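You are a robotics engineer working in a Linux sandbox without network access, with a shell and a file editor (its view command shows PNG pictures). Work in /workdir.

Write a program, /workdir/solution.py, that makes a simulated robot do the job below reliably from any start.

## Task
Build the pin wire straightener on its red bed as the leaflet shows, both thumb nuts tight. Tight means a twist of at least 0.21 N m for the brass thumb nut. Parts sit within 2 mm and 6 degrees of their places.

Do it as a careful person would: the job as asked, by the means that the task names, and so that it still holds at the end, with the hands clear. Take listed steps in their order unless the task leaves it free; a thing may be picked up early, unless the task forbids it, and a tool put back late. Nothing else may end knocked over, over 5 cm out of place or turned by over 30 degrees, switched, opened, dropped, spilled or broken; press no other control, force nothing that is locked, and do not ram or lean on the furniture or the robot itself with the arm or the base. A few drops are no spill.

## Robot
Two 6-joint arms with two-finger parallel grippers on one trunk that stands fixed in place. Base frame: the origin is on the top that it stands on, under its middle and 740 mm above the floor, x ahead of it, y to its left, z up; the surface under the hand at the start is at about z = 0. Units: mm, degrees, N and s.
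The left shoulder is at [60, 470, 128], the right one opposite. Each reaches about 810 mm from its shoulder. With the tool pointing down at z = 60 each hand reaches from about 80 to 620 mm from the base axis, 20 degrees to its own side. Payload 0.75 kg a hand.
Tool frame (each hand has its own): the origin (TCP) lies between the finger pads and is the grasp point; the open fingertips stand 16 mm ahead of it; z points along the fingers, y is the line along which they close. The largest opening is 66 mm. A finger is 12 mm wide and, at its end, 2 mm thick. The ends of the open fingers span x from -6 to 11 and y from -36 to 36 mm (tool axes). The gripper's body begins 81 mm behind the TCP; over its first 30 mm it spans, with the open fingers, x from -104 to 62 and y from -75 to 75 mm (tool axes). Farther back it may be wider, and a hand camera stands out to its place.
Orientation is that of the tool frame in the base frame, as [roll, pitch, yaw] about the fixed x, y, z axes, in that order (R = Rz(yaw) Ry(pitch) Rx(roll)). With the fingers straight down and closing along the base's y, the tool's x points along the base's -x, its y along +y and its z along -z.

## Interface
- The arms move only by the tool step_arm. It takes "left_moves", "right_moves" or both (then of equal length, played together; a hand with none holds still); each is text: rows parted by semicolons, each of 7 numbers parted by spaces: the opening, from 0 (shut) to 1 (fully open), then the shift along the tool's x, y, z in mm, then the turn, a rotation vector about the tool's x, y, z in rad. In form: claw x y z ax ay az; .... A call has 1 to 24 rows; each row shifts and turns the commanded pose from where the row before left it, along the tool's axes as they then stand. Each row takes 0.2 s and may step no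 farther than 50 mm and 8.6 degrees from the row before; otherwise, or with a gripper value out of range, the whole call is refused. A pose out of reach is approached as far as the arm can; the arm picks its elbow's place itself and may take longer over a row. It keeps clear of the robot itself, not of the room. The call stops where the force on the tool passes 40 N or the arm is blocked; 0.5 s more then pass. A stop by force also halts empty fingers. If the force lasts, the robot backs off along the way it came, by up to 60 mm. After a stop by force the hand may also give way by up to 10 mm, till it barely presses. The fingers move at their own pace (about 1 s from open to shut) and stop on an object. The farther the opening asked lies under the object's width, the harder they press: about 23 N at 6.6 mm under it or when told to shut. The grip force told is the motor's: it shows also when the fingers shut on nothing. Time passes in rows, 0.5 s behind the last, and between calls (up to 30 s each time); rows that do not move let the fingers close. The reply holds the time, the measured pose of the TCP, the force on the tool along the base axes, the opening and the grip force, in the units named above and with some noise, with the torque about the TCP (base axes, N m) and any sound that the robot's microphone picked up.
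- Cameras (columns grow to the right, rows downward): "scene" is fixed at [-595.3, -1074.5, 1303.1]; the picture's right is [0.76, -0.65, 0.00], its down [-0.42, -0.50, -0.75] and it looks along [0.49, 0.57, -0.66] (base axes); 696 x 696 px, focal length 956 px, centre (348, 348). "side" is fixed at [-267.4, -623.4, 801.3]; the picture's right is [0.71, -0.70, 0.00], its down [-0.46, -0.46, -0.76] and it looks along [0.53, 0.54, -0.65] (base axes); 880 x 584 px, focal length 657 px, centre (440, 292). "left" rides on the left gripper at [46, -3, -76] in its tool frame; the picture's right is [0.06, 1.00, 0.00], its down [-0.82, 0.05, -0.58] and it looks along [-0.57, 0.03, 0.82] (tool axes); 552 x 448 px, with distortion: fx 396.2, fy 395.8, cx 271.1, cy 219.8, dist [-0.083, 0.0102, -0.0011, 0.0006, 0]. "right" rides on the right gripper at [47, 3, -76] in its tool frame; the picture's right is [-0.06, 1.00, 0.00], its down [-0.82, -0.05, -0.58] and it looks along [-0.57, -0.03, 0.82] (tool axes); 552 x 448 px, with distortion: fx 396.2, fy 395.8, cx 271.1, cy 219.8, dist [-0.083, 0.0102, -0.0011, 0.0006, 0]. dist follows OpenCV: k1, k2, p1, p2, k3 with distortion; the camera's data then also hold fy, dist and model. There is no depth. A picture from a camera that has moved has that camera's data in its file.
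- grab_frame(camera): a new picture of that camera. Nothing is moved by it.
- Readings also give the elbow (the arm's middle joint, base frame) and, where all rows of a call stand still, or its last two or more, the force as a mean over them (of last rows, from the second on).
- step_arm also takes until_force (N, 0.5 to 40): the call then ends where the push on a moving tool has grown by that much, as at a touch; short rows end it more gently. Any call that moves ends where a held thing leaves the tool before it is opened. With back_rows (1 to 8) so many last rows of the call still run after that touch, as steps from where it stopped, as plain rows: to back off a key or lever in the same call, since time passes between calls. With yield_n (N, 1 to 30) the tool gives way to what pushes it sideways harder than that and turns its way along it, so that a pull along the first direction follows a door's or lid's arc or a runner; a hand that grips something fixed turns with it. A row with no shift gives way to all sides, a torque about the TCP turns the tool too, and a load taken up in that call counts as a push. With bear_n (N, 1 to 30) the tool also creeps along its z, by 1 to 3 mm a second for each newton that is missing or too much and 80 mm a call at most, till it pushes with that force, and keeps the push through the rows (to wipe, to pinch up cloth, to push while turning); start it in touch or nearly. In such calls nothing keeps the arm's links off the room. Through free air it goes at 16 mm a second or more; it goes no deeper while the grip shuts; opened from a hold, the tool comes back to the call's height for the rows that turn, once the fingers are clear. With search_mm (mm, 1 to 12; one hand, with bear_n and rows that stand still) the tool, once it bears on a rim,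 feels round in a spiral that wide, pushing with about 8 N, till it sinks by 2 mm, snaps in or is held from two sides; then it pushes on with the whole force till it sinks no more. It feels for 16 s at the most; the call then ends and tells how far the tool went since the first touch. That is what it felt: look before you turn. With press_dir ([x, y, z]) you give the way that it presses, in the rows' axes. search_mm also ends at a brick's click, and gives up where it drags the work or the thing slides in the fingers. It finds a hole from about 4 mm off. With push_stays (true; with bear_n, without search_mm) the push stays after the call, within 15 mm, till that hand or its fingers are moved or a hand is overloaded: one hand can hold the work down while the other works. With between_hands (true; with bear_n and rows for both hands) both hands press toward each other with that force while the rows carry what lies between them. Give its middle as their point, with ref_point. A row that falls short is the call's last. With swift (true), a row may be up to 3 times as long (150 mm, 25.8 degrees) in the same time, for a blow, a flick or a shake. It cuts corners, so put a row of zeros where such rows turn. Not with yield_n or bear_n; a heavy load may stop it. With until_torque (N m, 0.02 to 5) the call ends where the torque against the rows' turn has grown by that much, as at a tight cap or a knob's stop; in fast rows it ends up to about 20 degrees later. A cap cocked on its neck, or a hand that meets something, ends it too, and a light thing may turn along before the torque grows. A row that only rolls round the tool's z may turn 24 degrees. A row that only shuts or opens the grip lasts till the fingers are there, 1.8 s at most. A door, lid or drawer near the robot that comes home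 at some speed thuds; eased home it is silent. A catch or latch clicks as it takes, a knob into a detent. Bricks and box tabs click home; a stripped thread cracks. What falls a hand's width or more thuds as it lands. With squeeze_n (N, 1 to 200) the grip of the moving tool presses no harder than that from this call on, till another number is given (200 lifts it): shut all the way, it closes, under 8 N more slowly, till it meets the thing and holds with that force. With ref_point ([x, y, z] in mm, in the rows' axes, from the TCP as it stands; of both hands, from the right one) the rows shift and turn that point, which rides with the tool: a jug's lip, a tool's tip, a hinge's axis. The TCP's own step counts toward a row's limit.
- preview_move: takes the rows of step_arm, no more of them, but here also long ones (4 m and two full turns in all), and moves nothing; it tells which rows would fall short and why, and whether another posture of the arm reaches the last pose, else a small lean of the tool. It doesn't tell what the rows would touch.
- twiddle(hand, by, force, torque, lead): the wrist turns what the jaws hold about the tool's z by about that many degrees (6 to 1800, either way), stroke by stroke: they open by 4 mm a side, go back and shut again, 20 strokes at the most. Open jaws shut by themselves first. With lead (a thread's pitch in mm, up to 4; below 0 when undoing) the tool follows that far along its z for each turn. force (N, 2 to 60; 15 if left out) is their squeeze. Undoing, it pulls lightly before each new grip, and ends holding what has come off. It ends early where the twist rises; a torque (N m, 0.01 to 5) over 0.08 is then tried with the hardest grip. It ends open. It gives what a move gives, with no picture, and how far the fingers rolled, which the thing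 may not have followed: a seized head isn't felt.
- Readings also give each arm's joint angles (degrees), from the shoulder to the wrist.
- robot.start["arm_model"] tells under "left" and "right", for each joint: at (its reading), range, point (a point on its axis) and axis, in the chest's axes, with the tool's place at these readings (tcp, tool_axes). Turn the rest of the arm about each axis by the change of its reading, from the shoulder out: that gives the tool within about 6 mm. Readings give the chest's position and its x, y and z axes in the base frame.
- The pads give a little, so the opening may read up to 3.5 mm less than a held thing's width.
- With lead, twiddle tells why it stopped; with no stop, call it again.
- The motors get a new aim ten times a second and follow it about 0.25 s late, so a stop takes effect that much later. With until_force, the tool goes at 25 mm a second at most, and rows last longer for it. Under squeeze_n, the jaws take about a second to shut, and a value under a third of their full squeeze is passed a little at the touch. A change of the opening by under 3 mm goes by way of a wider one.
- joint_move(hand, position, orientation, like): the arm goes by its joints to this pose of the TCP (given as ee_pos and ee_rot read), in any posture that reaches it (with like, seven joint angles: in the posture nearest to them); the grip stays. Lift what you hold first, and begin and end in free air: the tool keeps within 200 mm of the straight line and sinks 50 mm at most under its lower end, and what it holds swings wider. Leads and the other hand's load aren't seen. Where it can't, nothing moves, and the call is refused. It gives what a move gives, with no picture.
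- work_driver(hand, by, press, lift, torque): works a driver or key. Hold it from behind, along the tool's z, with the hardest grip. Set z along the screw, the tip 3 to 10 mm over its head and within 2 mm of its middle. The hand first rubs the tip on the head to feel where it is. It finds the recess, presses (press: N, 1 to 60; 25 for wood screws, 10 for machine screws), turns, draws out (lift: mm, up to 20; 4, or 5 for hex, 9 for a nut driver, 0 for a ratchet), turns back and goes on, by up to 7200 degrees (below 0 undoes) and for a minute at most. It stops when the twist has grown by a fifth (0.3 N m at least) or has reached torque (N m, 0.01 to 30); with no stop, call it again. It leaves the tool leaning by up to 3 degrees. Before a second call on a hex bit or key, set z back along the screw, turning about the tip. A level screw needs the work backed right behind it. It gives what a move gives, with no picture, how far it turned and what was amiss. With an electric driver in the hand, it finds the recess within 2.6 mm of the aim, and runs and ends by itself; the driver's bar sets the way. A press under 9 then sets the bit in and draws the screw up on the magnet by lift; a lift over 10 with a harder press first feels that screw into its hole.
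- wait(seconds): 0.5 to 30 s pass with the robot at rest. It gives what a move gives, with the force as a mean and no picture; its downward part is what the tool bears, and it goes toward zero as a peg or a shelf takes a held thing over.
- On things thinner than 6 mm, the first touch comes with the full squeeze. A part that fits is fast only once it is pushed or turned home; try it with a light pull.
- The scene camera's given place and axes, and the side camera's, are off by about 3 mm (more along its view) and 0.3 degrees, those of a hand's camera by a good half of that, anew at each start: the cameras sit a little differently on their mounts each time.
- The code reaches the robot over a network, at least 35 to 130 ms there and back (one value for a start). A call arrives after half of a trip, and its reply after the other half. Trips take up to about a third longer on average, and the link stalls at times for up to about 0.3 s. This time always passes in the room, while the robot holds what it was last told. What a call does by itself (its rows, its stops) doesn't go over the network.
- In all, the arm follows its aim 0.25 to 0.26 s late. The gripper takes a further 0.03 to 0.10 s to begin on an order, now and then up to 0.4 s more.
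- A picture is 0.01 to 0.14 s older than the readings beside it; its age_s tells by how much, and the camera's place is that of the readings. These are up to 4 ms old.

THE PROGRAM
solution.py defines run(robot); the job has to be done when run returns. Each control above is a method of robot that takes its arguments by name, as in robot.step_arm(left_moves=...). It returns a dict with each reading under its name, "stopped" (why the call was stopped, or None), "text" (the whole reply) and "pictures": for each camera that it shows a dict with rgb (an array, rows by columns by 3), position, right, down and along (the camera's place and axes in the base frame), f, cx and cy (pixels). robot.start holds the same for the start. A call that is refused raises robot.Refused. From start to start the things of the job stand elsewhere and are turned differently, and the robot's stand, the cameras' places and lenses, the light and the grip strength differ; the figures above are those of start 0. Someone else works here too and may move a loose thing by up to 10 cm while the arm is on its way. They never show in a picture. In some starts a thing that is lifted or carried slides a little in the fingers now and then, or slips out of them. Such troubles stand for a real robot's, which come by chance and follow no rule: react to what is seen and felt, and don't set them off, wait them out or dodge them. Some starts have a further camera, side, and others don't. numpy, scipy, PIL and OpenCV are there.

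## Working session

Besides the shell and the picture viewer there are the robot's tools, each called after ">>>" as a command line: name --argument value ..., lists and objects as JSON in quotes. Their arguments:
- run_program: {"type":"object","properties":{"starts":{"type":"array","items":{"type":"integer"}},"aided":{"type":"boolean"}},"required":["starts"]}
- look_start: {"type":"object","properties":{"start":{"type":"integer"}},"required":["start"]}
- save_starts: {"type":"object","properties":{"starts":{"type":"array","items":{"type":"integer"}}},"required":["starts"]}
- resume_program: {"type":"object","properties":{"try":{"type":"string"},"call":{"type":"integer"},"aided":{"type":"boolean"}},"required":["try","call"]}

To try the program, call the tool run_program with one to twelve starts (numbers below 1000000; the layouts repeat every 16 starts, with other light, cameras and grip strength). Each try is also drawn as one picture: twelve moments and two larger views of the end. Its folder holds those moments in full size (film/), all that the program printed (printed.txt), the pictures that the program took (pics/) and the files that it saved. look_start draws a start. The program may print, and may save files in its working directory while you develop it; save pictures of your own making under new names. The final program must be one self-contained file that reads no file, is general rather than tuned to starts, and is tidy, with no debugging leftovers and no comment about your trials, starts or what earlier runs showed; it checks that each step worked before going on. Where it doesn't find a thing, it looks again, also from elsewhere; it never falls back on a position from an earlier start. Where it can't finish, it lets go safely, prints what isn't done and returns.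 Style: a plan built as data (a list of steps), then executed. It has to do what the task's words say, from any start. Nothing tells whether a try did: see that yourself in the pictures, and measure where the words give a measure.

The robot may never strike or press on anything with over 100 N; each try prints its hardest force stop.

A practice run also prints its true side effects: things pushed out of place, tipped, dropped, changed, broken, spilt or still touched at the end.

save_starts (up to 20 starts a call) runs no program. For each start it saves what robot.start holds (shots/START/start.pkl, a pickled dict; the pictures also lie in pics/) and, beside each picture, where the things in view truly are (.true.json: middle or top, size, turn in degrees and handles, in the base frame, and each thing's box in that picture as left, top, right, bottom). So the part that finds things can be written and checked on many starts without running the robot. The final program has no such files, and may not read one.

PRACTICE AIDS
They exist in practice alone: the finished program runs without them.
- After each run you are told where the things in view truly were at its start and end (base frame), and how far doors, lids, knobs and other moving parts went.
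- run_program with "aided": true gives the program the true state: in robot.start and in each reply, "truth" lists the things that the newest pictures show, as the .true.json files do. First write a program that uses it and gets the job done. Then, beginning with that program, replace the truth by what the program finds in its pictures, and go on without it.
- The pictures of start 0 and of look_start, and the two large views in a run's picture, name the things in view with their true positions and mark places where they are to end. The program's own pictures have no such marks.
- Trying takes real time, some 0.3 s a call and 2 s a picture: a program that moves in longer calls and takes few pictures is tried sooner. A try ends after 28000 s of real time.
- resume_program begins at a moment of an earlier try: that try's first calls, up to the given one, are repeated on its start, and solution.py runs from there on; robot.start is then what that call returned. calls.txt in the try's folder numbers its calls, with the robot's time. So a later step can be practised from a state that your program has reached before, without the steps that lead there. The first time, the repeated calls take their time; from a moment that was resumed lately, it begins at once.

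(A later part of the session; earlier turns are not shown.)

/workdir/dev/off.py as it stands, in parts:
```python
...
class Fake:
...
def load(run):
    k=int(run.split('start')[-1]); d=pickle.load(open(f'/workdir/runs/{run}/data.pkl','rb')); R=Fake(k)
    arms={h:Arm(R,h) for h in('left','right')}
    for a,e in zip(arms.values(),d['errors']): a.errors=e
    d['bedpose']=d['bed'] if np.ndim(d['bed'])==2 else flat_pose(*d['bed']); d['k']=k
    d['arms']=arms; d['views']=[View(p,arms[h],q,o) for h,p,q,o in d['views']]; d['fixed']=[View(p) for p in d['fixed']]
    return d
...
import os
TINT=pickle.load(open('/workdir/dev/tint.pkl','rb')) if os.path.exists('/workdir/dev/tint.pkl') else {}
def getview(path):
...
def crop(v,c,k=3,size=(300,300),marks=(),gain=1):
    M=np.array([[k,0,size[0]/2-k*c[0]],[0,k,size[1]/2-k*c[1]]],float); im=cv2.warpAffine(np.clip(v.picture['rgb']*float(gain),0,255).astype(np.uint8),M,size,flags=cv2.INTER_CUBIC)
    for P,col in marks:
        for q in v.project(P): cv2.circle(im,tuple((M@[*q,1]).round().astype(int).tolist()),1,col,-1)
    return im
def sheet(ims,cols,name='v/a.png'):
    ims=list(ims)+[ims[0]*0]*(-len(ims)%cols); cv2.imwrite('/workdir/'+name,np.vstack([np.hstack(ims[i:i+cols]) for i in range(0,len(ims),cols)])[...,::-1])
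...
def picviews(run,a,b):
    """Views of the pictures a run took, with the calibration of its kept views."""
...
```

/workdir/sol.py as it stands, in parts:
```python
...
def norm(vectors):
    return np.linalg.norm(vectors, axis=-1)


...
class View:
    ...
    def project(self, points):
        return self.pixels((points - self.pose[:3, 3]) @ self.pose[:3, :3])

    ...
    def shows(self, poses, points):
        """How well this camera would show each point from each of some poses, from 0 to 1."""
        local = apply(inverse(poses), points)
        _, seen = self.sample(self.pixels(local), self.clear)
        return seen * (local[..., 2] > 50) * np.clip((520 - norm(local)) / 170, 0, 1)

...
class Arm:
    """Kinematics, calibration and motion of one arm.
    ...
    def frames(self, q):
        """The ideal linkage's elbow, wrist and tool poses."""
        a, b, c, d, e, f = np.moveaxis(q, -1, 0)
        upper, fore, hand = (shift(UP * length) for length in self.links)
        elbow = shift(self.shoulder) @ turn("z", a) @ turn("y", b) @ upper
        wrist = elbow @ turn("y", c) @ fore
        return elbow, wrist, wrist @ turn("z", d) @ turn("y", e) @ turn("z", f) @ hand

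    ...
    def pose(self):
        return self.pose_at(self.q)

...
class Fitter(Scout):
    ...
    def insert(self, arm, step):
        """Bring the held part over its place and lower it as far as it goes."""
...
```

>>> run_program --starts '[80,81,82,83,84,86,87,88,89,91,93,94]' --aided true

```text
start 80: the program ran to its end; ended at 1413 s after 1240 calls; force stops 0; side effects: none; picture: runs/018_start80/film.png
truly, at the start (base frame, mm): roller axle middle [330.0, 374.0, 34.0], turned -90.0 degrees; brass spacer middle [195.0, 316.0, 5.0], turned -106.0 degrees; grooved roller middle [185.0, -158.0, 9.0], turned -65.0 degrees; roller axle middle [330.0, 332.0, 34.0], turned -90.0 degrees; brass spacer middle [183.0, 76.0, 5.0], turned -138.0 degrees; grooved roller middle [421.0, -298.0, 9.0], turned 11.0 degrees; roller axle middle [330.0, 290.0, 34.0], turned -90.0 degrees; brass spacer middle [80.0, 233.0, 5.0], turned -74.0 degrees; grooved roller middle [98.0, -321.0, 9.0], turned 170.0 degrees; roller axle middle [330.0, 248.0, 34.0], turned -90.0 degrees; brass spacer middle [271.0, 338.0, 5.0], turned 104.0 degrees; grooved roller middle [218.0, -348.0, 9.0], turned -75.0 degrees; roller axle middle [330.0, 206.0, 34.0], turned -90.0 degrees; brass spacer middle [345.0, 60.0, 5.0], turned -140.0 degrees; grooved roller middle [110.0, -16.0, 9.0], turned 1.0 degrees; black bridge plate middle [350.0, -280.0, 21.0], turned -90.0 degrees
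truly, at the end (base frame, mm): roller axle middle [297.0, 66.0, 32.0], turned -124.0 degrees; brass spacer middle [263.0, 38.0, 25.0], turned -100.0 degrees; grooved roller middle [263.0, -17.0, 38.0], turned -124.0 degrees; roller axle middle [263.0, 38.0, 32.0], turned -125.0 degrees; brass spacer middle [263.0, -18.0, 25.0], turned -122.0 degrees; grooved roller middle [263.0, 38.0, 38.0], turned -56.0 degrees; roller axle middle [297.0, 10.0, 32.0], turned -121.0 degrees; brass spacer middle [298.0, 10.0, 25.0], turned -46.0 degrees; grooved roller middle [297.0, 66.0, 38.0], turned -40.0 degrees; roller axle middle [263.0, -18.0, 32.0], turned -109.0 degrees; brass spacer middle [297.0, 66.0, 25.0], turned 71.0 degrees; grooved roller middle [298.0, -46.0, 38.0], turned -21.0 degrees; roller axle middle [298.0, -46.0, 32.0], turned -89.0 degrees; brass spacer middle [298.0, -46.0, 25.0], turned -27.0 degrees; grooved roller middle [298.0, 10.0, 38.0], turned 82.0 degrees; black bridge plate middle [280.0, 10.0, 51.0], turned -90.0 degrees

start 81: the program ran to its end; ended at 214 s after 120 calls; force stops 0; side effects: none; picture: runs/018_start81/film.png
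truly, at the start (base frame, mm): roller axle middle [330.0, 324.0, 34.0], turned -90.0 degrees; brass spacer middle [271.0, 144.0, 5.0], turned -109.0 degrees; grooved roller middle [101.0, -238.0, 9.0], turned 156.0 degrees; roller axle middle [330.0, 282.0, 34.0], turned -90.0 degrees; brass spacer middle [422.0, 221.0, 5.0], turned -99.0 degrees; grooved roller middle [378.0, -128.0, 9.0], turned -108.0 degrees; roller axle middle [330.0, 240.0, 34.0], turned -90.0 degrees; brass spacer middle [521.0, 268.0, 5.0], turned 171.0 degrees; grooved roller middle [156.0, -25.0, 9.0], turned -124.0 degrees; roller axle middle [330.0, 198.0, 34.0], turned -90.0 degrees; brass spacer middle [192.0, 63.0, 5.0], turned 156.0 degrees; grooved roller middle [207.0, -452.0, 9.0], turned 40.0 degrees; roller axle middle [330.0, 156.0, 34.0], turned -90.0 degrees; brass spacer middle [217.0, 170.0, 5.0], turned -12.0 degrees; grooved roller middle [163.0, -156.0, 9.0], turned 146.0 degrees; black bridge plate middle [350.0, -330.0, 21.0], turned -90.0 degrees
truly, at the end (base frame, mm): roller axle middle [330.0, 324.0, 34.0], turned -90.0 degrees; brass spacer middle [271.0, 144.0, 5.0], turned -109.0 degrees; grooved roller middle [101.0, -238.0, 9.0], turned 156.0 degrees; roller axle middle [330.0, 282.0, 34.0], turned -90.0 degrees; brass spacer middle [422.0, 221.0, 5.0], turned -99.0 degrees; grooved roller middle [378.0, -128.0, 9.0], turned -108.0 degrees; roller axle middle [330.0, 240.0, 34.0], turned -90.0 degrees; brass spacer middle [521.0, 268.0, 5.0], turned 171.0 degrees; grooved roller middle [156.0, -25.0, 9.0], turned -124.0 degrees; roller axle middle [330.0, 198.0, 34.0], turned -90.0 degrees; brass spacer middle [192.0, 63.0, 5.0], turned 156.0 degrees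; grooved roller middle [207.0, -452.0, 9.0], turned 40.0 degrees; roller axle middle [358.0, -10.0, 5.0], turned 33.0 degrees; brass spacer middle [217.0, 170.0, 5.0], turned -12.0 degrees; grooved roller middle [163.0, -156.0, 9.0], turned 146.0 degrees; black bridge plate middle [350.0, -330.0, 21.0], turned -90.0 degrees
Stopped because no hand can bring the axle to its place. Not done: put the axle at (17.5, -56) on the bed; put the axle at (-17.5, -28) on the bed; put the axle

start 82: the program ran to its end; ended at 1247 s after 811 calls; force stops 0; side effects: none; picture: runs/018_start82/film.png
truly, at the start (base frame, mm): roller axle middle [380.0, 424.0, 34.0], turned -90.0 degrees; brass spacer middle [256.0, 493.0, 5.0], turned -143.0 degrees; grooved roller middle [262.0, 201.0, 9.0], turned -12.0 degrees; roller axle middle [380.0, 382.0, 34.0], turned -90.0 degrees; brass spacer middle [458.0, 102.0, 5.0], turned 75.0 degrees; grooved roller middle [279.0, -152.0, 9.0], turned 108.0 degrees; roller axle middle [380.0, 340.0, 34.0], turned -90.0 degrees; brass spacer middle [251.0, -41.0, 5.0], turned -76.0 degrees; grooved roller middle [241.0, -311.0, 9.0], turned 168.0 degrees; roller axle middle [380.0, 298.0, 34.0], turned -90.0 degrees; brass spacer middle [459.0, 47.0, 5.0], turned -143.0 degrees; grooved roller middle [181.0, -13.0, 9.0], turned 26.0 degrees; roller axle middle [380.0, 256.0, 34.0], turned -90.0 degrees; brass spacer middle [108.0, 204.0, 5.0], turned -74.0 degrees; grooved roller middle [305.0, -219.0, 9.0], turned -86.0 degrees; black bridge plate middle [400.0, -230.0, 21.0], turned -90.0 degrees
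truly, at the end (base frame, mm): roller axle middle [347.0, 116.0, 32.0], turned -127.0 degrees; brass spacer middle [61.0, 459.0, 10.0], turned -11.0 degrees; grooved roller middle [262.0, 201.0, 9.0], turned -12.0 degrees; roller axle middle [313.0, 88.0, 32.0], turned -126.0 degrees; brass spacer middle [348.0, 60.0, 25.0], turned 75.0 degrees; grooved roller middle [279.0, -152.0, 9.0], turned 108.0 degrees; roller axle middle [348.0, 60.0, 32.0], turned -115.0 degrees; brass spacer middle [348.0, 4.0, 25.0], turned -91.0 degrees; grooved roller middle [241.0, -311.0, 9.0], turned 168.0 degrees; roller axle middle [312.0, 32.0, 32.0], turned -122.0 degrees; brass spacer middle [313.0, 32.0, 25.0], turned -150.0 degrees; grooved roller middle [181.0, -13.0, 9.0], turned 26.0 degrees; roller axle middle [348.0, 4.0, 32.0], turned -125.0 degrees; brass spacer middle [313.0, 87.0, 25.0], turned -43.0 degrees; grooved roller middle [305.0, -219.0, 9.0], turned -86.0 degrees; black bridge plate middle [400.0, -230.0, 21.0], turned -90.0 degrees
Stopped because no spacer is to be seen. Not done: put the spacer at (17.5, 56) on the bed; put the roller at (17.5, 0) on the bed; put the roller at (-17.5, -2

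start 83: the program ran to its end; ended at 2291 s after 1779 calls; force stops 0; side effects: none; picture: runs/018_start83/film.png
truly, at the start (base frame, mm): roller axle middle [380.0, 324.0, 34.0], turned -90.0 degrees; brass spacer middle [410.0, -45.0, 5.0], turned 67.0 degrees; grooved roller middle [247.0, -90.0, 9.0], turned 65.0 degrees; roller axle middle [380.0, 282.0, 34.0], turned -90.0 degrees; brass spacer middle [323.0, 200.0, 5.0], turned -126.0 degrees; grooved roller middle [129.0, -172.0, 9.0], turned -170.0 degrees; roller axle middle [380.0, 240.0, 34.0], turned -90.0 degrees; brass spacer middle [238.0, 303.0, 5.0], turned 29.0 degrees; grooved roller middle [421.0, -102.0, 9.0], turned 57.0 degrees; roller axle middle [380.0, 198.0, 34.0], turned -90.0 degrees; brass spacer middle [263.0, 53.0, 5.0], turned -25.0 degrees; grooved roller middle [541.0, -357.0, 9.0], turned -178.0 degrees; roller axle middle [380.0, 156.0, 34.0], turned -90.0 degrees; brass spacer middle [103.0, 225.0, 5.0], turned -165.0 degrees; grooved roller middle [62.0, -295.0, 9.0], turned -96.0 degrees; black bridge plate middle [400.0, -330.0, 21.0], turned -90.0 degrees
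truly, at the end (base frame, mm): roller axle middle [348.0, 16.0, 32.0], turned -122.0 degrees; brass spacer middle [348.0, -96.0, 25.0], turned 105.0 degrees; roller axle middle [313.0, -12.0, 32.0], turned -124.0 degrees; brass spacer middle [348.0, -40.0, 25.0], turned -158.0 degrees; grooved roller middle [313.0, -12.0, 38.0], turned 115.0 degrees; roller axle middle [348.0, -40.0, 32.0], turned -137.0 degrees; brass spacer middle [347.0, 16.0, 25.0], turned 14.0 degrees; grooved roller middle [313.0, -68.0, 38.0], turned -8.0 degrees; roller axle middle [312.0, -68.0, 32.0], turned -124.0 degrees; brass spacer middle [313.0, -68.0, 25.0], turned 47.0 degrees; grooved roller middle [347.0, -95.0, 38.0], turned -89.0 degrees; roller axle middle [348.0, -96.0, 32.0], turned -147.0 degrees; brass spacer middle [313.0, -12.0, 25.0], turned -90.0 degrees; grooved roller middle [348.0, 16.0, 38.0], turned 107.0 degrees; black bridge plate middle [330.0, -40.0, 51.0], turned -90.0 degrees; brass thumb nut middle [330.0, -138.0, 62.0], turned 7.0 degrees
Stopped because no thumb nut is to be seen. Not done: put the thumb nut at (0, 98) on the bed; tighten the thumb nut at (0, 98) on the bed.

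start 84: the program ran to its end; ended at 334 s after 171 calls; force stops 0; side effects: none; picture: runs/018_start84/film.png
truly, at the start (base frame, mm): roller axle middle [380.0, 374.0, 34.0], turned -90.0 degrees; brass spacer middle [262.0, 135.0, 5.0], turned 112.0 degrees; grooved roller middle [336.0, -408.0, 9.0], turned -85.0 degrees; roller axle middle [380.0, 332.0, 34.0], turned -90.0 degrees; brass spacer middle [115.0, 186.0, 5.0], turned -49.0 degrees; grooved roller middle [241.0, -200.0, 9.0], turned -64.0 degrees; roller axle middle [380.0, 290.0, 34.0], turned -90.0 degrees; brass spacer middle [226.0, 221.0, 5.0], turned -137.0 degrees; grooved roller middle [112.0, -78.0, 9.0], turned -153.0 degrees; roller axle middle [380.0, 248.0, 34.0], turned -90.0 degrees; brass spacer middle [337.0, 230.0, 5.0], turned 16.0 degrees; grooved roller middle [249.0, 25.0, 9.0], turned 130.0 degrees; roller axle middle [380.0, 206.0, 34.0], turned -90.0 degrees; brass spacer middle [306.0, 291.0, 5.0], turned -134.0 degrees; grooved roller middle [314.0, -173.0, 9.0], turned 2.0 degrees; black bridge plate middle [400.0, -280.0, 21.0], turned -90.0 degrees
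truly, at the end (base frame, mm): roller axle middle [380.0, 374.0, 34.0], turned -90.0 degrees; brass spacer middle [262.0, 135.0, 5.0], turned 112.0 degrees; grooved roller middle [336.0, -408.0, 9.0], turned -85.0 degrees; roller axle middle [380.0, 332.0, 34.0], turned -90.0 degrees; brass spacer middle [115.0, 186.0, 5.0], turned -49.0 degrees; grooved roller middle [241.0, -200.0, 9.0], turned -64.0 degrees; roller axle middle [380.0, 290.0, 34.0], turned -90.0 degrees; brass spacer middle [226.0, 221.0, 5.0], turned -137.0 degrees; grooved roller middle [112.0, -78.0, 9.0], turned -153.0 degrees; roller axle middle [380.0, 248.0, 34.0], turned -90.0 degrees; brass spacer middle [337.0, 230.0, 5.0], turned 16.0 degrees; grooved roller middle [249.0, 25.0, 9.0], turned 130.0 degrees; roller axle middle [463.0, 27.0, 5.0], turned -157.0 degrees; brass spacer middle [306.0, 291.0, 5.0], turned -134.0 degrees; grooved roller middle [314.0, -173.0, 9.0], turned 2.0 degrees; black bridge plate middle [400.0, -280.0, 21.0], turned -90.0 degrees
Stopped because no hand can bring the axle to its place. Not done: put the axle at (17.5, -56) on the bed; put the axle at (-17.5, -28) on the bed; put the axle

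start 86: the program ran to its end; ended at 1542 s after 1207 calls; force stops 0; side effects: none; picture: runs/018_start86/film.png
truly, at the start (base frame, mm): roller axle middle [330.0, 324.0, 34.0], turned -90.0 degrees; brass spacer middle [361.0, 302.0, 5.0], turned -179.0 degrees; grooved roller middle [158.0, -83.0, 9.0], turned 54.0 degrees; roller axle middle [330.0, 282.0, 34.0], turned -90.0 degrees; brass spacer middle [195.0, 104.0, 5.0], turned 128.0 degrees; grooved roller middle [150.0, -159.0, 9.0], turned 35.0 degrees; roller axle middle [330.0, 240.0, 34.0], turned -90.0 degrees; brass spacer middle [205.0, 289.0, 5.0], turned 120.0 degrees; grooved roller middle [57.0, -267.0, 9.0], turned -173.0 degrees; roller axle middle [330.0, 198.0, 34.0], turned -90.0 degrees; brass spacer middle [58.0, 96.0, 5.0], turned -151.0 degrees; grooved roller middle [496.0, -258.0, 9.0], turned -175.0 degrees; roller axle middle [330.0, 156.0, 34.0], turned -90.0 degrees; brass spacer middle [376.0, 128.0, 5.0], turned -60.0 degrees; grooved roller middle [180.0, -268.0, 9.0], turned -152.0 degrees; black bridge plate middle [350.0, -330.0, 21.0], turned -90.0 degrees
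truly, at the end (base frame, mm): roller axle middle [297.0, 16.0, 32.0], turned -124.0 degrees; grooved roller middle [297.0, -40.0, 38.0], turned -14.0 degrees; roller axle middle [262.0, -12.0, 32.0], turned -137.0 degrees; brass spacer middle [298.0, -96.0, 25.0], turned -22.0 degrees; grooved roller middle [262.0, -68.0, 38.0], turned -18.0 degrees; roller axle middle [297.0, -40.0, 32.0], turned -136.0 degrees; brass spacer middle [262.0, -12.0, 25.0], turned 129.0 degrees; grooved roller middle [297.0, 16.0, 38.0], turned -167.0 degrees; roller axle middle [262.0, -68.0, 32.0], turned -137.0 degrees; grooved roller middle [298.0, -96.0, 38.0], turned -10.0 degrees; roller axle middle [298.0, -96.0, 32.0], turned -147.0 degrees; brass spacer middle [263.0, -68.0, 25.0], turned -99.0 degrees; grooved roller middle [262.0, -12.0, 38.0], turned 156.0 degrees; black bridge plate middle [280.0, -40.0, 51.0], turned -90.0 degrees; brass thumb nut middle [280.0, 58.0, 62.0], turned 25.0 degrees; brass thumb nut middle [280.0, -138.0, 62.0], turned 34.0 degrees

start 87: the program ran to its end; ended at 323 s after 179 calls; force stops 0; side effects: none; picture: runs/018_start87/film.png
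truly, at the start (base frame, mm): roller axle middle [330.0, 324.0, 34.0], turned -90.0 degrees; brass spacer middle [398.0, 63.0, 5.0], turned -50.0 degrees; grooved roller middle [412.0, -36.0, 9.0], turned -88.0 degrees; roller axle middle [330.0, 282.0, 34.0], turned -90.0 degrees; brass spacer middle [107.0, 208.0, 5.0], turned -130.0 degrees; grooved roller middle [33.0, -98.0, 9.0], turned 163.0 degrees; roller axle middle [330.0, 240.0, 34.0], turned -90.0 degrees; brass spacer middle [171.0, -104.0, 5.0], turned 59.0 degrees; grooved roller middle [235.0, -273.0, 9.0], turned 117.0 degrees; roller axle middle [330.0, 198.0, 34.0], turned -90.0 degrees; brass spacer middle [272.0, 385.0, 5.0], turned -5.0 degrees; grooved roller middle [389.0, -108.0, 9.0], turned -36.0 degrees; roller axle middle [330.0, 156.0, 34.0], turned -90.0 degrees; brass spacer middle [187.0, -156.0, 5.0], turned -29.0 degrees; grooved roller middle [193.0, -402.0, 9.0], turned -137.0 degrees; black bridge plate middle [350.0, -330.0, 21.0], turned -90.0 degrees
truly, at the end (base frame, mm): roller axle middle [330.0, 324.0, 34.0], turned -90.0 degrees; brass spacer middle [398.0, 63.0, 5.0], turned -50.0 degrees; grooved roller middle [412.0, -36.0, 9.0], turned -88.0 degrees; roller axle middle [330.0, 282.0, 34.0], turned -90.0 degrees; brass spacer middle [107.0, 208.0, 5.0], turned -130.0 degrees; grooved roller middle [33.0, -98.0, 9.0], turned 163.0 degrees; roller axle middle [330.0, 240.0, 34.0], turned -90.0 degrees; brass spacer middle [171.0, -104.0, 5.0], turned 59.0 degrees; grooved roller middle [235.0, -273.0, 9.0], turned 117.0 degrees; roller axle middle [331.0, 200.0, 34.0], turned -87.0 degrees; brass spacer middle [272.0, 385.0, 5.0], turned -5.0 degrees; grooved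 roller middle [389.0, -108.0, 9.0], turned -36.0 degrees; roller axle middle [320.0, 175.0, 29.0], turned -158.0 degrees; brass spacer middle [187.0, -156.0, 5.0], turned -29.0 degrees; grooved roller middle [193.0, -402.0, 9.0], turned -137.0 degrees; black bridge plate middle [350.0, -330.0, 21.0], turned -90.0 degrees
Stopped because no hand can bring the axle to its place. Not done: put the axle at (17.5, -56) on the bed; put the axle at (-17.5, -28) on the bed; put the axle

start 88: the program ran to its end; ended at 2187 s after 1706 calls; force stops 0; side effects: none; picture: runs/018_start88/film.png
truly, at the start (base frame, mm): roller axle middle [330.0, 324.0, 34.0], turned -90.0 degrees; brass spacer middle [221.0, 92.0, 5.0], turned 177.0 degrees; grooved roller middle [83.0, -337.0, 9.0], turned 152.0 degrees; roller axle middle [330.0, 282.0, 34.0], turned -90.0 degrees; brass spacer middle [205.0, 52.0, 5.0], turned 16.0 degrees; grooved roller middle [190.0, -50.0, 9.0], turned -134.0 degrees; roller axle middle [330.0, 240.0, 34.0], turned -90.0 degrees; brass spacer middle [225.0, 136.0, 5.0], turned -127.0 degrees; grooved roller middle [270.0, -199.0, 9.0], turned -88.0 degrees; roller axle middle [330.0, 198.0, 34.0], turned -90.0 degrees; brass spacer middle [90.0, -117.0, 5.0], turned 168.0 degrees; grooved roller middle [172.0, -371.0, 9.0], turned 86.0 degrees; roller axle middle [330.0, 156.0, 34.0], turned -90.0 degrees; brass spacer middle [144.0, 5.0, 5.0], turned -29.0 degrees; grooved roller middle [359.0, -161.0, 9.0], turned -68.0 degrees; black bridge plate middle [350.0, -330.0, 21.0], turned -90.0 degrees
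truly, at the end (base frame, mm): roller axle middle [298.0, 16.0, 32.0], turned -125.0 degrees; brass spacer middle [262.0, -12.0, 25.0], turned -155.0 degrees; grooved roller middle [298.0, 16.0, 38.0], turned -74.0 degrees; roller axle middle [262.0, -12.0, 32.0], turned -133.0 degrees; brass spacer middle [298.0, -96.0, 25.0], turned 45.0 degrees; grooved roller middle [298.0, -40.0, 38.0], turned 160.0 degrees; roller axle middle [298.0, -40.0, 32.0], turned -134.0 degrees; brass spacer middle [298.0, -40.0, 25.0], turned -111.0 degrees; grooved roller middle [262.0, -69.0, 38.0], turned -170.0 degrees; roller axle middle [262.0, -68.0, 32.0], turned -90.0 degrees; brass spacer middle [297.0, 16.0, 25.0], turned 146.0 degrees; grooved roller middle [298.0, -96.0, 38.0], turned 172.0 degrees; roller axle middle [298.0, -96.0, 32.0], turned -146.0 degrees; brass spacer middle [262.0, -68.0, 25.0], turned -53.0 degrees; grooved roller middle [262.0, -12.0, 38.0], turned -16.0 degrees; black bridge plate middle [281.0, -41.0, 51.0], turned -90.0 degrees
Stopped because the fingers did not close on the thumb nut. Not done: tighten the thumb nut at (0, 98) on the bed.

start 89: the program ran to its end; ended at 1552 s after 1374 calls; force stops 0; side effects: none; picture: runs/018_start89/film.png
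truly, at the start (base frame, mm): roller axle middle [380.0, 374.0, 34.0], turned -90.0 degrees; brass spacer middle [412.0, -33.0, 5.0], turned -149.0 degrees; grooved roller middle [206.0, -248.0, 9.0], turned 68.0 degrees; roller axle middle [380.0, 332.0, 34.0], turned -90.0 degrees; brass spacer middle [199.0, 289.0, 5.0], turned -108.0 degrees; grooved roller middle [239.0, -433.0, 9.0], turned 133.0 degrees; roller axle middle [380.0, 290.0, 34.0], turned -90.0 degrees; brass spacer middle [415.0, 66.0, 5.0], turned -134.0 degrees; grooved roller middle [196.0, -162.0, 9.0], turned -74.0 degrees; roller axle middle [380.0, 248.0, 34.0], turned -90.0 degrees; brass spacer middle [247.0, 310.0, 5.0], turned -43.0 degrees; grooved roller middle [288.0, -151.0, 9.0], turned -151.0 degrees; roller axle middle [380.0, 206.0, 34.0], turned -90.0 degrees; brass spacer middle [162.0, 43.0, 5.0], turned -118.0 degrees; grooved roller middle [264.0, 21.0, 9.0], turned -54.0 degrees; black bridge plate middle [400.0, -280.0, 21.0], turned -90.0 degrees
truly, at the end (base frame, mm): roller axle middle [347.0, 66.0, 32.0], turned -124.0 degrees; brass spacer middle [348.0, -46.0, 25.0], turned -118.0 degrees; grooved roller middle [347.0, -46.0, 38.0], turned 120.0 degrees; roller axle middle [313.0, 38.0, 32.0], turned -123.0 degrees; brass spacer middle [313.0, 38.0, 25.0], turned -101.0 degrees; grooved roller middle [347.0, 66.0, 38.0], turned -92.0 degrees; roller axle middle [348.0, 10.0, 32.0], turned -124.0 degrees; brass spacer middle [313.0, -18.0, 25.0], turned -150.0 degrees; grooved roller middle [313.0, 38.0, 38.0], turned -19.0 degrees; roller axle middle [313.0, -18.0, 32.0], turned -125.0 degrees; brass spacer middle [347.0, 66.0, 25.0], turned -58.0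 degrees; grooved roller middle [313.0, -18.0, 38.0], turned 165.0 degrees; roller axle middle [347.0, -46.0, 32.0], turned -135.0 degrees; brass spacer middle [348.0, 10.0, 25.0], turned -112.0 degrees; grooved roller middle [348.0, 11.0, 38.0], turned -156.0 degrees; black bridge plate middle [330.0, 11.0, 51.0], turned -90.0 degrees

start 91: the program ran to its end; ended at 640 s after 468 calls; force stops 0; side effects: none; picture: runs/018_start91/film.png
truly, at the start (base frame, mm): roller axle middle [330.0, 324.0, 34.0], turned -90.0 degrees; brass spacer middle [150.0, -16.0, 5.0], turned -18.0 degrees; grooved roller middle [407.0, -150.0, 9.0], turned -87.0 degrees; roller axle middle [330.0, 282.0, 34.0], turned -90.0 degrees; brass spacer middle [351.0, 70.0, 5.0], turned -53.0 degrees; grooved roller middle [465.0, -300.0, 9.0], turned -132.0 degrees; roller axle middle [330.0, 240.0, 34.0], turned -90.0 degrees; brass spacer middle [248.0, 232.0, 5.0], turned 55.0 degrees; grooved roller middle [231.0, -328.0, 9.0], turned 58.0 degrees; roller axle middle [330.0, 198.0, 34.0], turned -90.0 degrees; brass spacer middle [199.0, 154.0, 5.0], turned -120.0 degrees; grooved roller middle [155.0, 67.0, 9.0], turned 63.0 degrees; roller axle middle [330.0, 156.0, 34.0], turned -90.0 degrees; brass spacer middle [290.0, 110.0, 5.0], turned -48.0 degrees; grooved roller middle [136.0, -187.0, 9.0], turned 34.0 degrees; black bridge plate middle [350.0, -330.0, 21.0], turned -90.0 degrees
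truly, at the end (base frame, mm): roller axle middle [298.0, 16.0, 32.0], turned -127.0 degrees; brass spacer middle [298.0, -96.0, 25.0], turned -40.0 degrees; grooved roller middle [407.0, -150.0, 9.0], turned -87.0 degrees; roller axle middle [262.0, -12.0, 32.0], turned -123.0 degrees; brass spacer middle [263.0, -68.0, 25.0], turned 75.0 degrees; grooved roller middle [465.0, -300.0, 9.0], turned -132.0 degrees; roller axle middle [297.0, -40.0, 32.0], turned -134.0 degrees; brass spacer middle [248.0, 232.0, 5.0], turned 55.0 degrees; grooved roller middle [231.0, -328.0, 9.0], turned 58.0 degrees; roller axle middle [263.0, -68.0, 32.0], turned -76.0 degrees; brass spacer middle [199.0, 154.0, 5.0], turned -120.0 degrees; grooved roller middle [155.0, 67.0, 9.0], turned 63.0 degrees; roller axle middle [297.0, -96.0, 32.0], turned -149.0 degrees; brass spacer middle [292.0, 104.0, 9.0], turned -39.0 degrees; grooved roller middle [136.0, -187.0, 9.0], turned 34.0 degrees; black bridge plate middle [350.0, -330.0, 21.0], turned -90.0 degrees
Stopped because no hand can bring the spacer to its place. Not done: put the spacer at (17.5, 0) on the bed; put the spacer at (-17.5, 28) on the bed; put the s

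start 93: the program ran to its end; ended at 1124 s after 645 calls; force stops 0; side effects: none; picture: runs/018_start93/film.png
truly, at the start (base frame, mm): roller axle middle [380.0, 574.0, 34.0], turned -90.0 degrees; brass spacer middle [553.0, 441.0, 5.0], turned -59.0 degrees; grooved roller middle [208.0, -190.0, 9.0], turned 19.0 degrees; roller axle middle [380.0, 532.0, 34.0], turned -90.0 degrees; brass spacer middle [280.0, 434.0, 5.0], turned 30.0 degrees; grooved roller middle [326.0, -39.0, 9.0], turned 105.0 degrees; roller axle middle [380.0, 490.0, 34.0], turned -90.0 degrees; brass spacer middle [267.0, 312.0, 5.0], turned -112.0 degrees; grooved roller middle [297.0, -134.0, 9.0], turned -37.0 degrees; roller axle middle [380.0, 448.0, 34.0], turned -90.0 degrees; brass spacer middle [252.0, 494.0, 5.0], turned -41.0 degrees; grooved roller middle [250.0, 109.0, 9.0], turned -22.0 degrees; roller axle middle [380.0, 406.0, 34.0], turned -90.0 degrees; brass spacer middle [445.0, 387.0, 5.0], turned 32.0 degrees; grooved roller middle [45.0, 158.0, 9.0], turned 158.0 degrees; black bridge plate middle [400.0, -80.0, 21.0], turned -90.0 degrees
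truly, at the end (base frame, mm): roller axle middle [380.0, 574.0, 34.0], turned -90.0 degrees; grooved roller middle [208.0, -190.0, 9.0], turned 19.0 degrees; roller axle middle [380.0, 532.0, 34.0], turned -90.0 degrees; brass spacer middle [280.0, 434.0, 5.0], turned 30.0 degrees; grooved roller middle [326.0, -39.0, 9.0], turned 105.0 degrees; roller axle middle [389.0, 474.0, 50.0], turned -101.0 degrees; brass spacer middle [267.0, 312.0, 5.0], turned -112.0 degrees; grooved roller middle [297.0, -134.0, 9.0], turned -37.0 degrees; roller axle middle [312.0, 182.0, 32.0], turned -142.0 degrees; brass spacer middle [252.0, 494.0, 5.0], turned -41.0 degrees; grooved roller middle [250.0, 109.0, 9.0], turned -22.0 degrees; roller axle middle [348.0, 154.0, 32.0], turned -126.0 degrees; brass spacer middle [445.0, 387.0, 5.0], turned 32.0 degrees; grooved roller middle [45.0, 158.0, 9.0], turned 158.0 degrees; black bridge plate middle [400.0, -80.0, 21.0], turned -90.0 degrees; brass thumb nut middle [222.0, 215.0, 9.0], turned 42.0 degrees
Stopped because the axle is not where it was. Not done: put the axle at (17.5, 0) on the bed; put the axle at (-17.5, 28) on the bed; put the axle at (17.5, 56)

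start 94: the program ran to its end; ended at 1815 s after 1249 calls; force stops 0; side effects: none; picture: runs/018_start94/film.png
truly, at the start (base frame, mm): roller axle middle [380.0, 324.0, 34.0], turned -90.0 degrees; brass spacer middle [355.0, 374.0, 5.0], turned 6.0 degrees; grooved roller middle [226.0, -455.0, 9.0], turned -149.0 degrees; roller axle middle [380.0, 282.0, 34.0], turned -90.0 degrees; brass spacer middle [421.0, -185.0, 5.0], turned -118.0 degrees; grooved roller middle [176.0, -282.0, 9.0], turned 17.0 degrees; roller axle middle [380.0, 240.0, 34.0], turned -90.0 degrees; brass spacer middle [156.0, 47.0, 5.0], turned -98.0 degrees; grooved roller middle [217.0, -97.0, 9.0], turned 71.0 degrees; roller axle middle [380.0, 198.0, 34.0], turned -90.0 degrees; brass spacer middle [222.0, 359.0, 5.0], turned -138.0 degrees; grooved roller middle [563.0, -364.0, 9.0], turned 59.0 degrees; roller axle middle [380.0, 156.0, 34.0], turned -90.0 degrees; brass spacer middle [575.0, 232.0, 5.0], turned 5.0 degrees; grooved roller middle [112.0, -79.0, 9.0], turned 68.0 degrees; black bridge plate middle [400.0, -330.0, 21.0], turned -90.0 degrees
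truly, at the end (base frame, mm): roller axle middle [348.0, 16.0, 32.0], turned -120.0 degrees; brass spacer middle [348.0, 16.0, 25.0], turned -17.0 degrees; grooved roller middle [347.0, -95.0, 38.0], turned -44.0 degrees; roller axle middle [313.0, -12.0, 32.0], turned -135.0 degrees; brass spacer middle [347.0, -96.0, 25.0], turned -78.0 degrees; grooved roller middle [313.0, -12.0, 38.0], turned -42.0 degrees; roller axle middle [348.0, -40.0, 32.0], turned -137.0 degrees; brass spacer middle [313.0, -68.0, 25.0], turned -108.0 degrees; grooved roller middle [348.0, -39.0, 38.0], turned 16.0 degrees; roller axle middle [313.0, -68.0, 32.0], turned -150.0 degrees; brass spacer middle [313.0, -12.0, 25.0], turned -73.0 degrees; grooved roller middle [520.0, -697.0, 18.0], turned -50.0 degrees; roller axle middle [347.0, -95.0, 32.0], turned -157.0 degrees; brass spacer middle [348.0, -40.0, 25.0], turned -3.0 degrees; grooved roller middle [313.0, -68.0, 38.0], turned -8.0 degrees; black bridge plate middle [401.0, -330.0, 21.0], turned -88.0 degrees
Stopped because no roller is to be seen. Not done: put the roller at (17.5, 56) on the bed; put the bridge plate at (0, 0) on the bed; put the thumb nut at (0,
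```

```bash
cd /workdir/runs; for r in 018_*; do echo "== $r"; grep -E "TROUBLE|INJECT|tumbled!" $r/out.txt | grep -v "arm was injected" | sed 's/TROUBLE the //; s/  */ /g' | cut -c1-95 | awk '{k=$3$4$5$6$7; if(k==p && $3!="tumbled!"){c++} else {if(c)printf " (x%d)",c+1; c=0; printf "\n %s",$0}; p=k}' | head -19; echo; done
```

```text
== 018_start80

 [427 508] arm was stopped in row 11 (left hand): the held thing left the tool; the commanded po
 [496 576] INJECT spacer 4 12 [265.15 116.39 148.88] 0.1
 [556 636] INJECT spacer 1 13 [222.79 208.07 86.14] 0.0
 [620 703] INJECT roller 4 13 [232.39 -4.19 126.07] 0.4
 [644 731] arm was stopped in row 11 (left hand): the held thing left the tool; the commanded po
 [786 883] INJECT roller 3 15 [ 285.07 -224.41 156.78] 0.1
 [798 898] tumbled! [ 231.8 -332.4 16.04] [-0.04 -0.12 0.99] 0.73 3
 [971 1085] INJECT thumb nut 1 10 [ 221.12 -183.66 140.61] 0.0
== 018_start81

 [99 156] INJECT axle 7 13 [298.02 -90.21 125.47] 0.0
 [119 179] tumbled! [360.11 -9.9 3.87] [ 0.55 -0.83 -0.04] 0.66 3
 [119 179] TROUBLE no hand can bring the axle to its place
== 018_start82

 [412 533] INJECT spacer 3 8 [342.64 56.84 113.81] 0.2
 [527 654] INJECT spacer 6 16 [377.93 262.34 145.89] 0.1
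 [570 741] TROUBLE no spacer is to be seen
== 018_start83

 [665 659] INJECT spacer 2 14 [294.08 18.84 133.57] 0.0
 [728 740] INJECT spacer 2 11 [353.88 72.66 138.87] 0.0
 [911 926] INJECT roller 2 12 [392.25 -74.13 119.99] 0.0
 [920 939] roller is not where it was
 [983 1010] INJECT roller 6 24 [ 433.62 -123.69 86.88] 0.0
 [995 1029] tumbled! [ 437.27 -149.12 16.48] [-0.11 -0.07 0.99] 0.66 3
 [1237 1296] TROUBLE a move was refused (row 1 steps farther than a row can; nothing moved)
 [1260 1322] INJECT thumb nut 1 10 [269.4 -23.59 134.42] 0.0
 [1272 1339] tumbled! [239.8 15.9 15.33] [-0.23 0.13 0.96] 0.57 3
 [1287 1368] tumbled! [239.7 15.7 15.23] [-0.08 0.23 0.97] 0.47 3
 [1296 1383] tumbled! [244.86 208.93 11.44] [0.14 0.48 0.87] 0.4 3
 [1497 1706] TROUBLE no thumb nut is to be seen
== 018_start84

 [119 212] INJECT axle 4 11 [370.62 -0.82 93.09] 0.0
 [131 230] tumbled! [428.46 83.05 0.85] [ 0.38 -0.93 -0.03] 0.57 3
 [141 252] tumbled! [387.97 378.01 38.05] [ 0.21 -0.74 0.64] 0.32 3
 [147 263] tumbled! [426.43 84.51 4.06] [ 0.38 -0.92 0.04] 0.65 3
 [163 284] fingers did not close well on the axle
 [167 295] axle is not where it was
 [170 300] tumbled! [402.02 368.62 11.29] [-0.24 -0.97 0.02] 0.66 1
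 [170 300] TROUBLE no hand can bring the axle to its place
== 018_start86

 [346 465] fingers did not close well on the spacer
 [350 477] spacer is not where it was
 [506 666] INJECT spacer 2 14 [208.12 161.69 89.65] 0.0
 [567 740] INJECT spacer 0 19 [372.77 276.3 122.87] 0.1
 [632 819] INJECT roller 3 17 [210.13 -54.59 129.99] 0.2
 [644 835] tumbled! [ 196.72 -100.26 16.87] [-0.03 -0.07 1. ] 0.82 3
 [662 856] arm was stopped in row 9 (right hand): the held thing left the tool; the commanded po
 [777 979] roller slipped out of the fingers
 [880 1109] INJECT roller 4 15 [141.48 -82.38 158.38] 0.0
 [977 1224] INJECT thumb nut 3 9 [ 242.41 -131.42 111.62] 0.0
== 018_start87

 [121 205] INJECT axle 1 11 [335.05 38.4 99.09] 0.1
 [133 222] tumbled! [330.67 175.04 29.48] [ 0.37 -0.93 -0.01] 0.51 3
 [151 246] tumbled! [329.3 179.5 31.11] [ 0.23 -0.78 -0.58] 0.5 3
 [157 255] tumbled! [ 495.19 -131.89 62.03] [ 0.44 -0.82 -0.37] 0.32 3
 [163 265] tumbled! [331.76 175. 34.68] [ 0.33 -0.92 -0.21] 0.55 3
 [178 289] tumbled! [331.12 174. 28.75] [ 0.37 -0.93 -0.01] 0.62 3
 [178 289] TROUBLE no hand can bring the axle to its place
== 018_start88

 [407 528] INJECT spacer 3 9 [267.33 -63.1 116.35] 0.0
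 [479 610] INJECT spacer 3 12 [269.67 7.79 134.72] 0.1
 [700 833] INJECT roller 3 9 [270.7 -9.45 127.93] 0.1
 [773 914] INJECT roller 6 18 [ 228.51 -185.74 94.23] 0.0
 [1049 1226] INJECT thumb nut 0 14 [296.07 138.39 129.14] 0.0
 [1061 1245] tumbled! [307.8 121.89 16.71] [-0.16 0.17 0.97] 0.56 3
 [1070 1261] tumbled! [307.88 121.97 16.4 ] [-0.12 0.24 0.96] 0.54 3
 [1082 1279] tumbled! [308.28 122.02 15.69] [-0.04 0.09 1. ] 0.57 3
 [1109 1332] TROUBLE no thumb nut is to be seen
 [1118 1349] tumbled! [307.79 122.35 17.03] [-0.22 0.23 0.95] 0.52 3
 [1127 1365] tumbled! [308.04 121.89 15.9 ] [-0.04 -0.29 0.96] 0.43 3
 [1173 1421] thumb nut does not show in its place
 [1190 1442] tumbled! [ 283.41 -134.34 70.74] [ 0.01 -0.01 1. ] 0.88 3
 [1211 1486] thumb nut slipped out of the fingers
 [1231 1513] tumbled! [282.37 61.72 69.72] [-0.12 0.33 0.93] 0.48 3
 [1264 1577] TROUBLE no thumb nut is to be seen
 [1389 1764] thumb nut does not come tight
 [1402 1774] fingers did not close on the thumb nut

== 018_start89

 [403 454] INJECT spacer 0 10 [203.09 28.66 130.59] 0.0
 [469 519] INJECT spacer 4 10 [304.01 74.8 93.25] 0.0
 [575 626] INJECT roller 5 16 [305.97 18.34 124.27] 0.0
 [731 797] INJECT roller 2 12 [ 277.05 -146.05 149.15] 0.1
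 [879 962] INJECT thumb nut 5 10 [327.34 -82.32 127.98] 0.0
 [899 988] tumbled! [418.2 24.44 18.13] [ 0.74 -0.1 0.67] 0.89 3
== 018_start91

 [389 513] INJECT spacer 4 22 [333.05 36.18 120.67] 0.0
 [461 601] INJECT spacer 3 11 [301.44 7.09 131.16] 0.0
 [467 607] TROUBLE no hand can bring the spacer to its place
== 018_start93

 [218 457] TROUBLE no axle is to be seen
 [326 571] INJECT axle 2 11 [391.93 339.54 95.71] 0.0
 [360 624] tumbled! [507. 349.47 85.74] [-0.15 -0.86 0.49] 0.54 3
 [369 639] tumbled! [382.5 478.23 58.45] [ 0.48 -0.58 -0.66] 0.36 3
 [375 646] axle is not where it was
 [385 666] tumbled! [508.8 325.82 56.8 ] [-0.51 -0.77 0.38] 0.44 3
 [415 715] axle is not where it was
 [443 761] tumbled! [620.01 83.1 7.83] [-0.26 -0.71 0.66] 0.44 2
 [452 778] axle is not where it was
 [483 830] tumbled! [561.77 368.27 40.5 ] [-0.48 -0.75 -0.46] 0.33 3
 [491 848] tumbled! [507.71 355.37 85.36] [-0.17 -0.7 0.69] 0.48 3
 [500 863] tumbled! [382.28 478.58 59.7 ] [ 0.51 -0.55 -0.66] 0.34 3
 [506 874] axle is not where it was
 [540 932] tumbled! [366.76 482.42 86.59] [ 0.71 -0.2 -0.67] 0.3 3
 [546 944] axle is not where it was
 [555 961] tumbled! [158.72 487.69 27.82] [ 0.06 -0.98 0.18] 0.35 3
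 [568 986] tumbled! [511.32 349.18 49.54] [ 0.17 -0.78 -0.6 ] 0.43 3
 [590 1023] tumbled! [506.03 348.91 85.4 ] [-0.2 -0.85 0.48] 0.51 3

== 018_start94

 [369 489] INJECT spacer 0 8 [ 394.12 -149.8 119.56] 0.1
 [381 510] tumbled! [ 395.33 -179.93 7.87] [-0.02 -0.04 1. ] 0.9 3
 [384 513] spacer is not where it was
 [443 573] INJECT spacer 0 8 [226.02 -30.12 81.68] 0.0
 [623 756] roller slipped out of the fingers
 [684 825] INJECT roller 3 17 [177.36 -59.11 131.85] 0.0
 [750 891] roller slipped out of the fingers (x2)
 [831 992] INJECT roller 12 24 [ 341.11 -382.86 230.06] 0.1
 [847 1022] tumbled! [ 608.37 -212.92 63.38] [ 0.24 -0.24 0.94] 0.31 3
 [857 1042] tumbled! [ 657.87 -254.11 40.07] [0.14 0.04 0.99] 0.28 3
 [968 1244] TROUBLE no roller is to be seen
```

```bash
cd /tmp/w; cat > s.py <<'E'
import sys; sys.path.insert(0,'/workdir/dev')
from off import *
a0={h:Arm(Fake(0),h) for h in('left','right')}; import re,collections
N=collections.Counter(); rows=[]
for f in sorted(glob.glob('/workdir/runs/01[4568]_*/trace.pkl')):
    T=pickle.load(open(f,'rb')); L=open(f.replace('trace.pkl','out.txt')).read()
    inj=[int(x) for x in re.findall(r'\[(\d+) \d+\] INJECT',L)]; W={'axle':10,'spacer':19,'roller':36,'thumb nut':28,'bridge plate':54}
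    t0=None; prev=None
    for r in T:
        if r['held'] and t0 is None: t0=prev['t']; i0=r['n']; lost=False; N[r['held']]+=1
        if not r['held']: t0=None
        elif not lost and r['w']<W[r['held']]-5:
            lost=True
            if not any(abs(r['n']-n)<4 for n in inj):
                z=a0[r['hand']].frames(r['q'])[2][2,3]; rows.append(f"{f.split('/')[-2][-2:]} {r['held'][:3]} c{r['n']-i0} t{prev['t']-t0:.1f}-{r['t']-t0:.1f} z{z:.0f}")
        prev=r
print(N); print(' | '.join(rows))
E
python3 s.py; cd /workdir/runs; awk -F'[][ ]' '$2>=1225 && $2<=1240' 018_start83/out.txt | cut -c1-160
```

```text
[1225 1287]    sink [-0.29 -0.71  3.15] [-3.4, -4.4, -5.7]
[1226 1288]    sink [0.3  0.95 2.46] [0.5, -0.3, -3.7]
[1227 1289]    sink [-0.58 -0.41 -1.67] [-2.4, -0.8, -5.0]
[1229 1290]   hover [ 0.09  0.73 -0.67] [-0.02 -0.01 -0.01] 0.78
[1229 1290]   ends [60.  59.1]
[1230 1292]    sink [-0.05  1.09  8.89] [1.8, 2.9, 3.1]
[1231 1292]    sink [-0.08  0.95  7.53] [2.5, 2.7, 4.4]
[1232 1293]    sink [0.11 1.18 7.33] [2.3, 0.4, 6.5]
[1233 1294]    sink [0.47 1.21 6.71] [0.0, 0.2, 7.5]
[1234 1295]    sink [-0.29  0.87  5.79] [-0.6, -1.0, 9.6]
[1234 1295]   STALL -14.21
[1237 1296]   hover [-0.68  0.69 -1.72] [ 8.68  0.04 -0.61] 0.59
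[1237 1296]   ends [36.44 66.82]
[1237 1296]    centre 2.45 -17.19 0.4
[1237 1296] TROUBLE a move was refused (row 1 steps farther than a row can; nothing moved)Traceback (most recent call last):
  File "/tmp/w/s.py", line 2, in <module>
    from off import *
  File "/workdir/dev/off.py", line 2, in <module>
    from sol import *
  File "/workdir/sol.py", line 1985, in <module>
    _k=int(os.getcwd().split('start')[-1]); _rng=np.random.default_rng(_k); _armed=[False]
ValueError: invalid literal for int() with base 10: '/tmp/w'
```

```bash
cd /tmp/w; cat > m.py <<'E'
import sys; sys.path.insert(0,'/workdir/dev')
from off import *
ims=[]
for run,a,b,P in (('81',100,200,(358,-10,5)),('84',125,260,(463,27,5)),('87',130,260,(320,175,29)),('93',350,600,(389,474,50)),('82',560,900,(61,459,10)),('91',470,600,(292,104,9)),('83',1310,1500,(240,16,10)),('88',1100,1200,(308,122,10))):
    P=np.array(P,float); V=[v for v in picviews('018_start'+run,a,b) if v.shows(v.pose[None],P[None])[0,0]>0]
    V=sorted(V,key=lambda v:norm(P-v.pose[:3,3]))[:2]
    for v in V:
        d=norm(P-v.pose[:3,3]); im=crop(v,v.project(P),d/130,(300,300),gain=1.3); cv2.putText(im,f'{run} {v.n} {d:.0f}',(3,14),0,0.5,(255,255,0),1); ims.append(im)
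sheet(ims,5)
E
python3 m.py
```

```text
Traceback (most recent call last):
  File "/tmp/w/m.py", line 2, in <module>
    from off import *
  File "/workdir/dev/off.py", line 2, in <module>
    from sol import *
  File "/workdir/sol.py", line 1985, in <module>
    _k=int(os.getcwd().split('start')[-1]); _rng=np.random.default_rng(_k); _armed=[False]
ValueError: invalid literal for int() with base 10: '/tmp/w'
```

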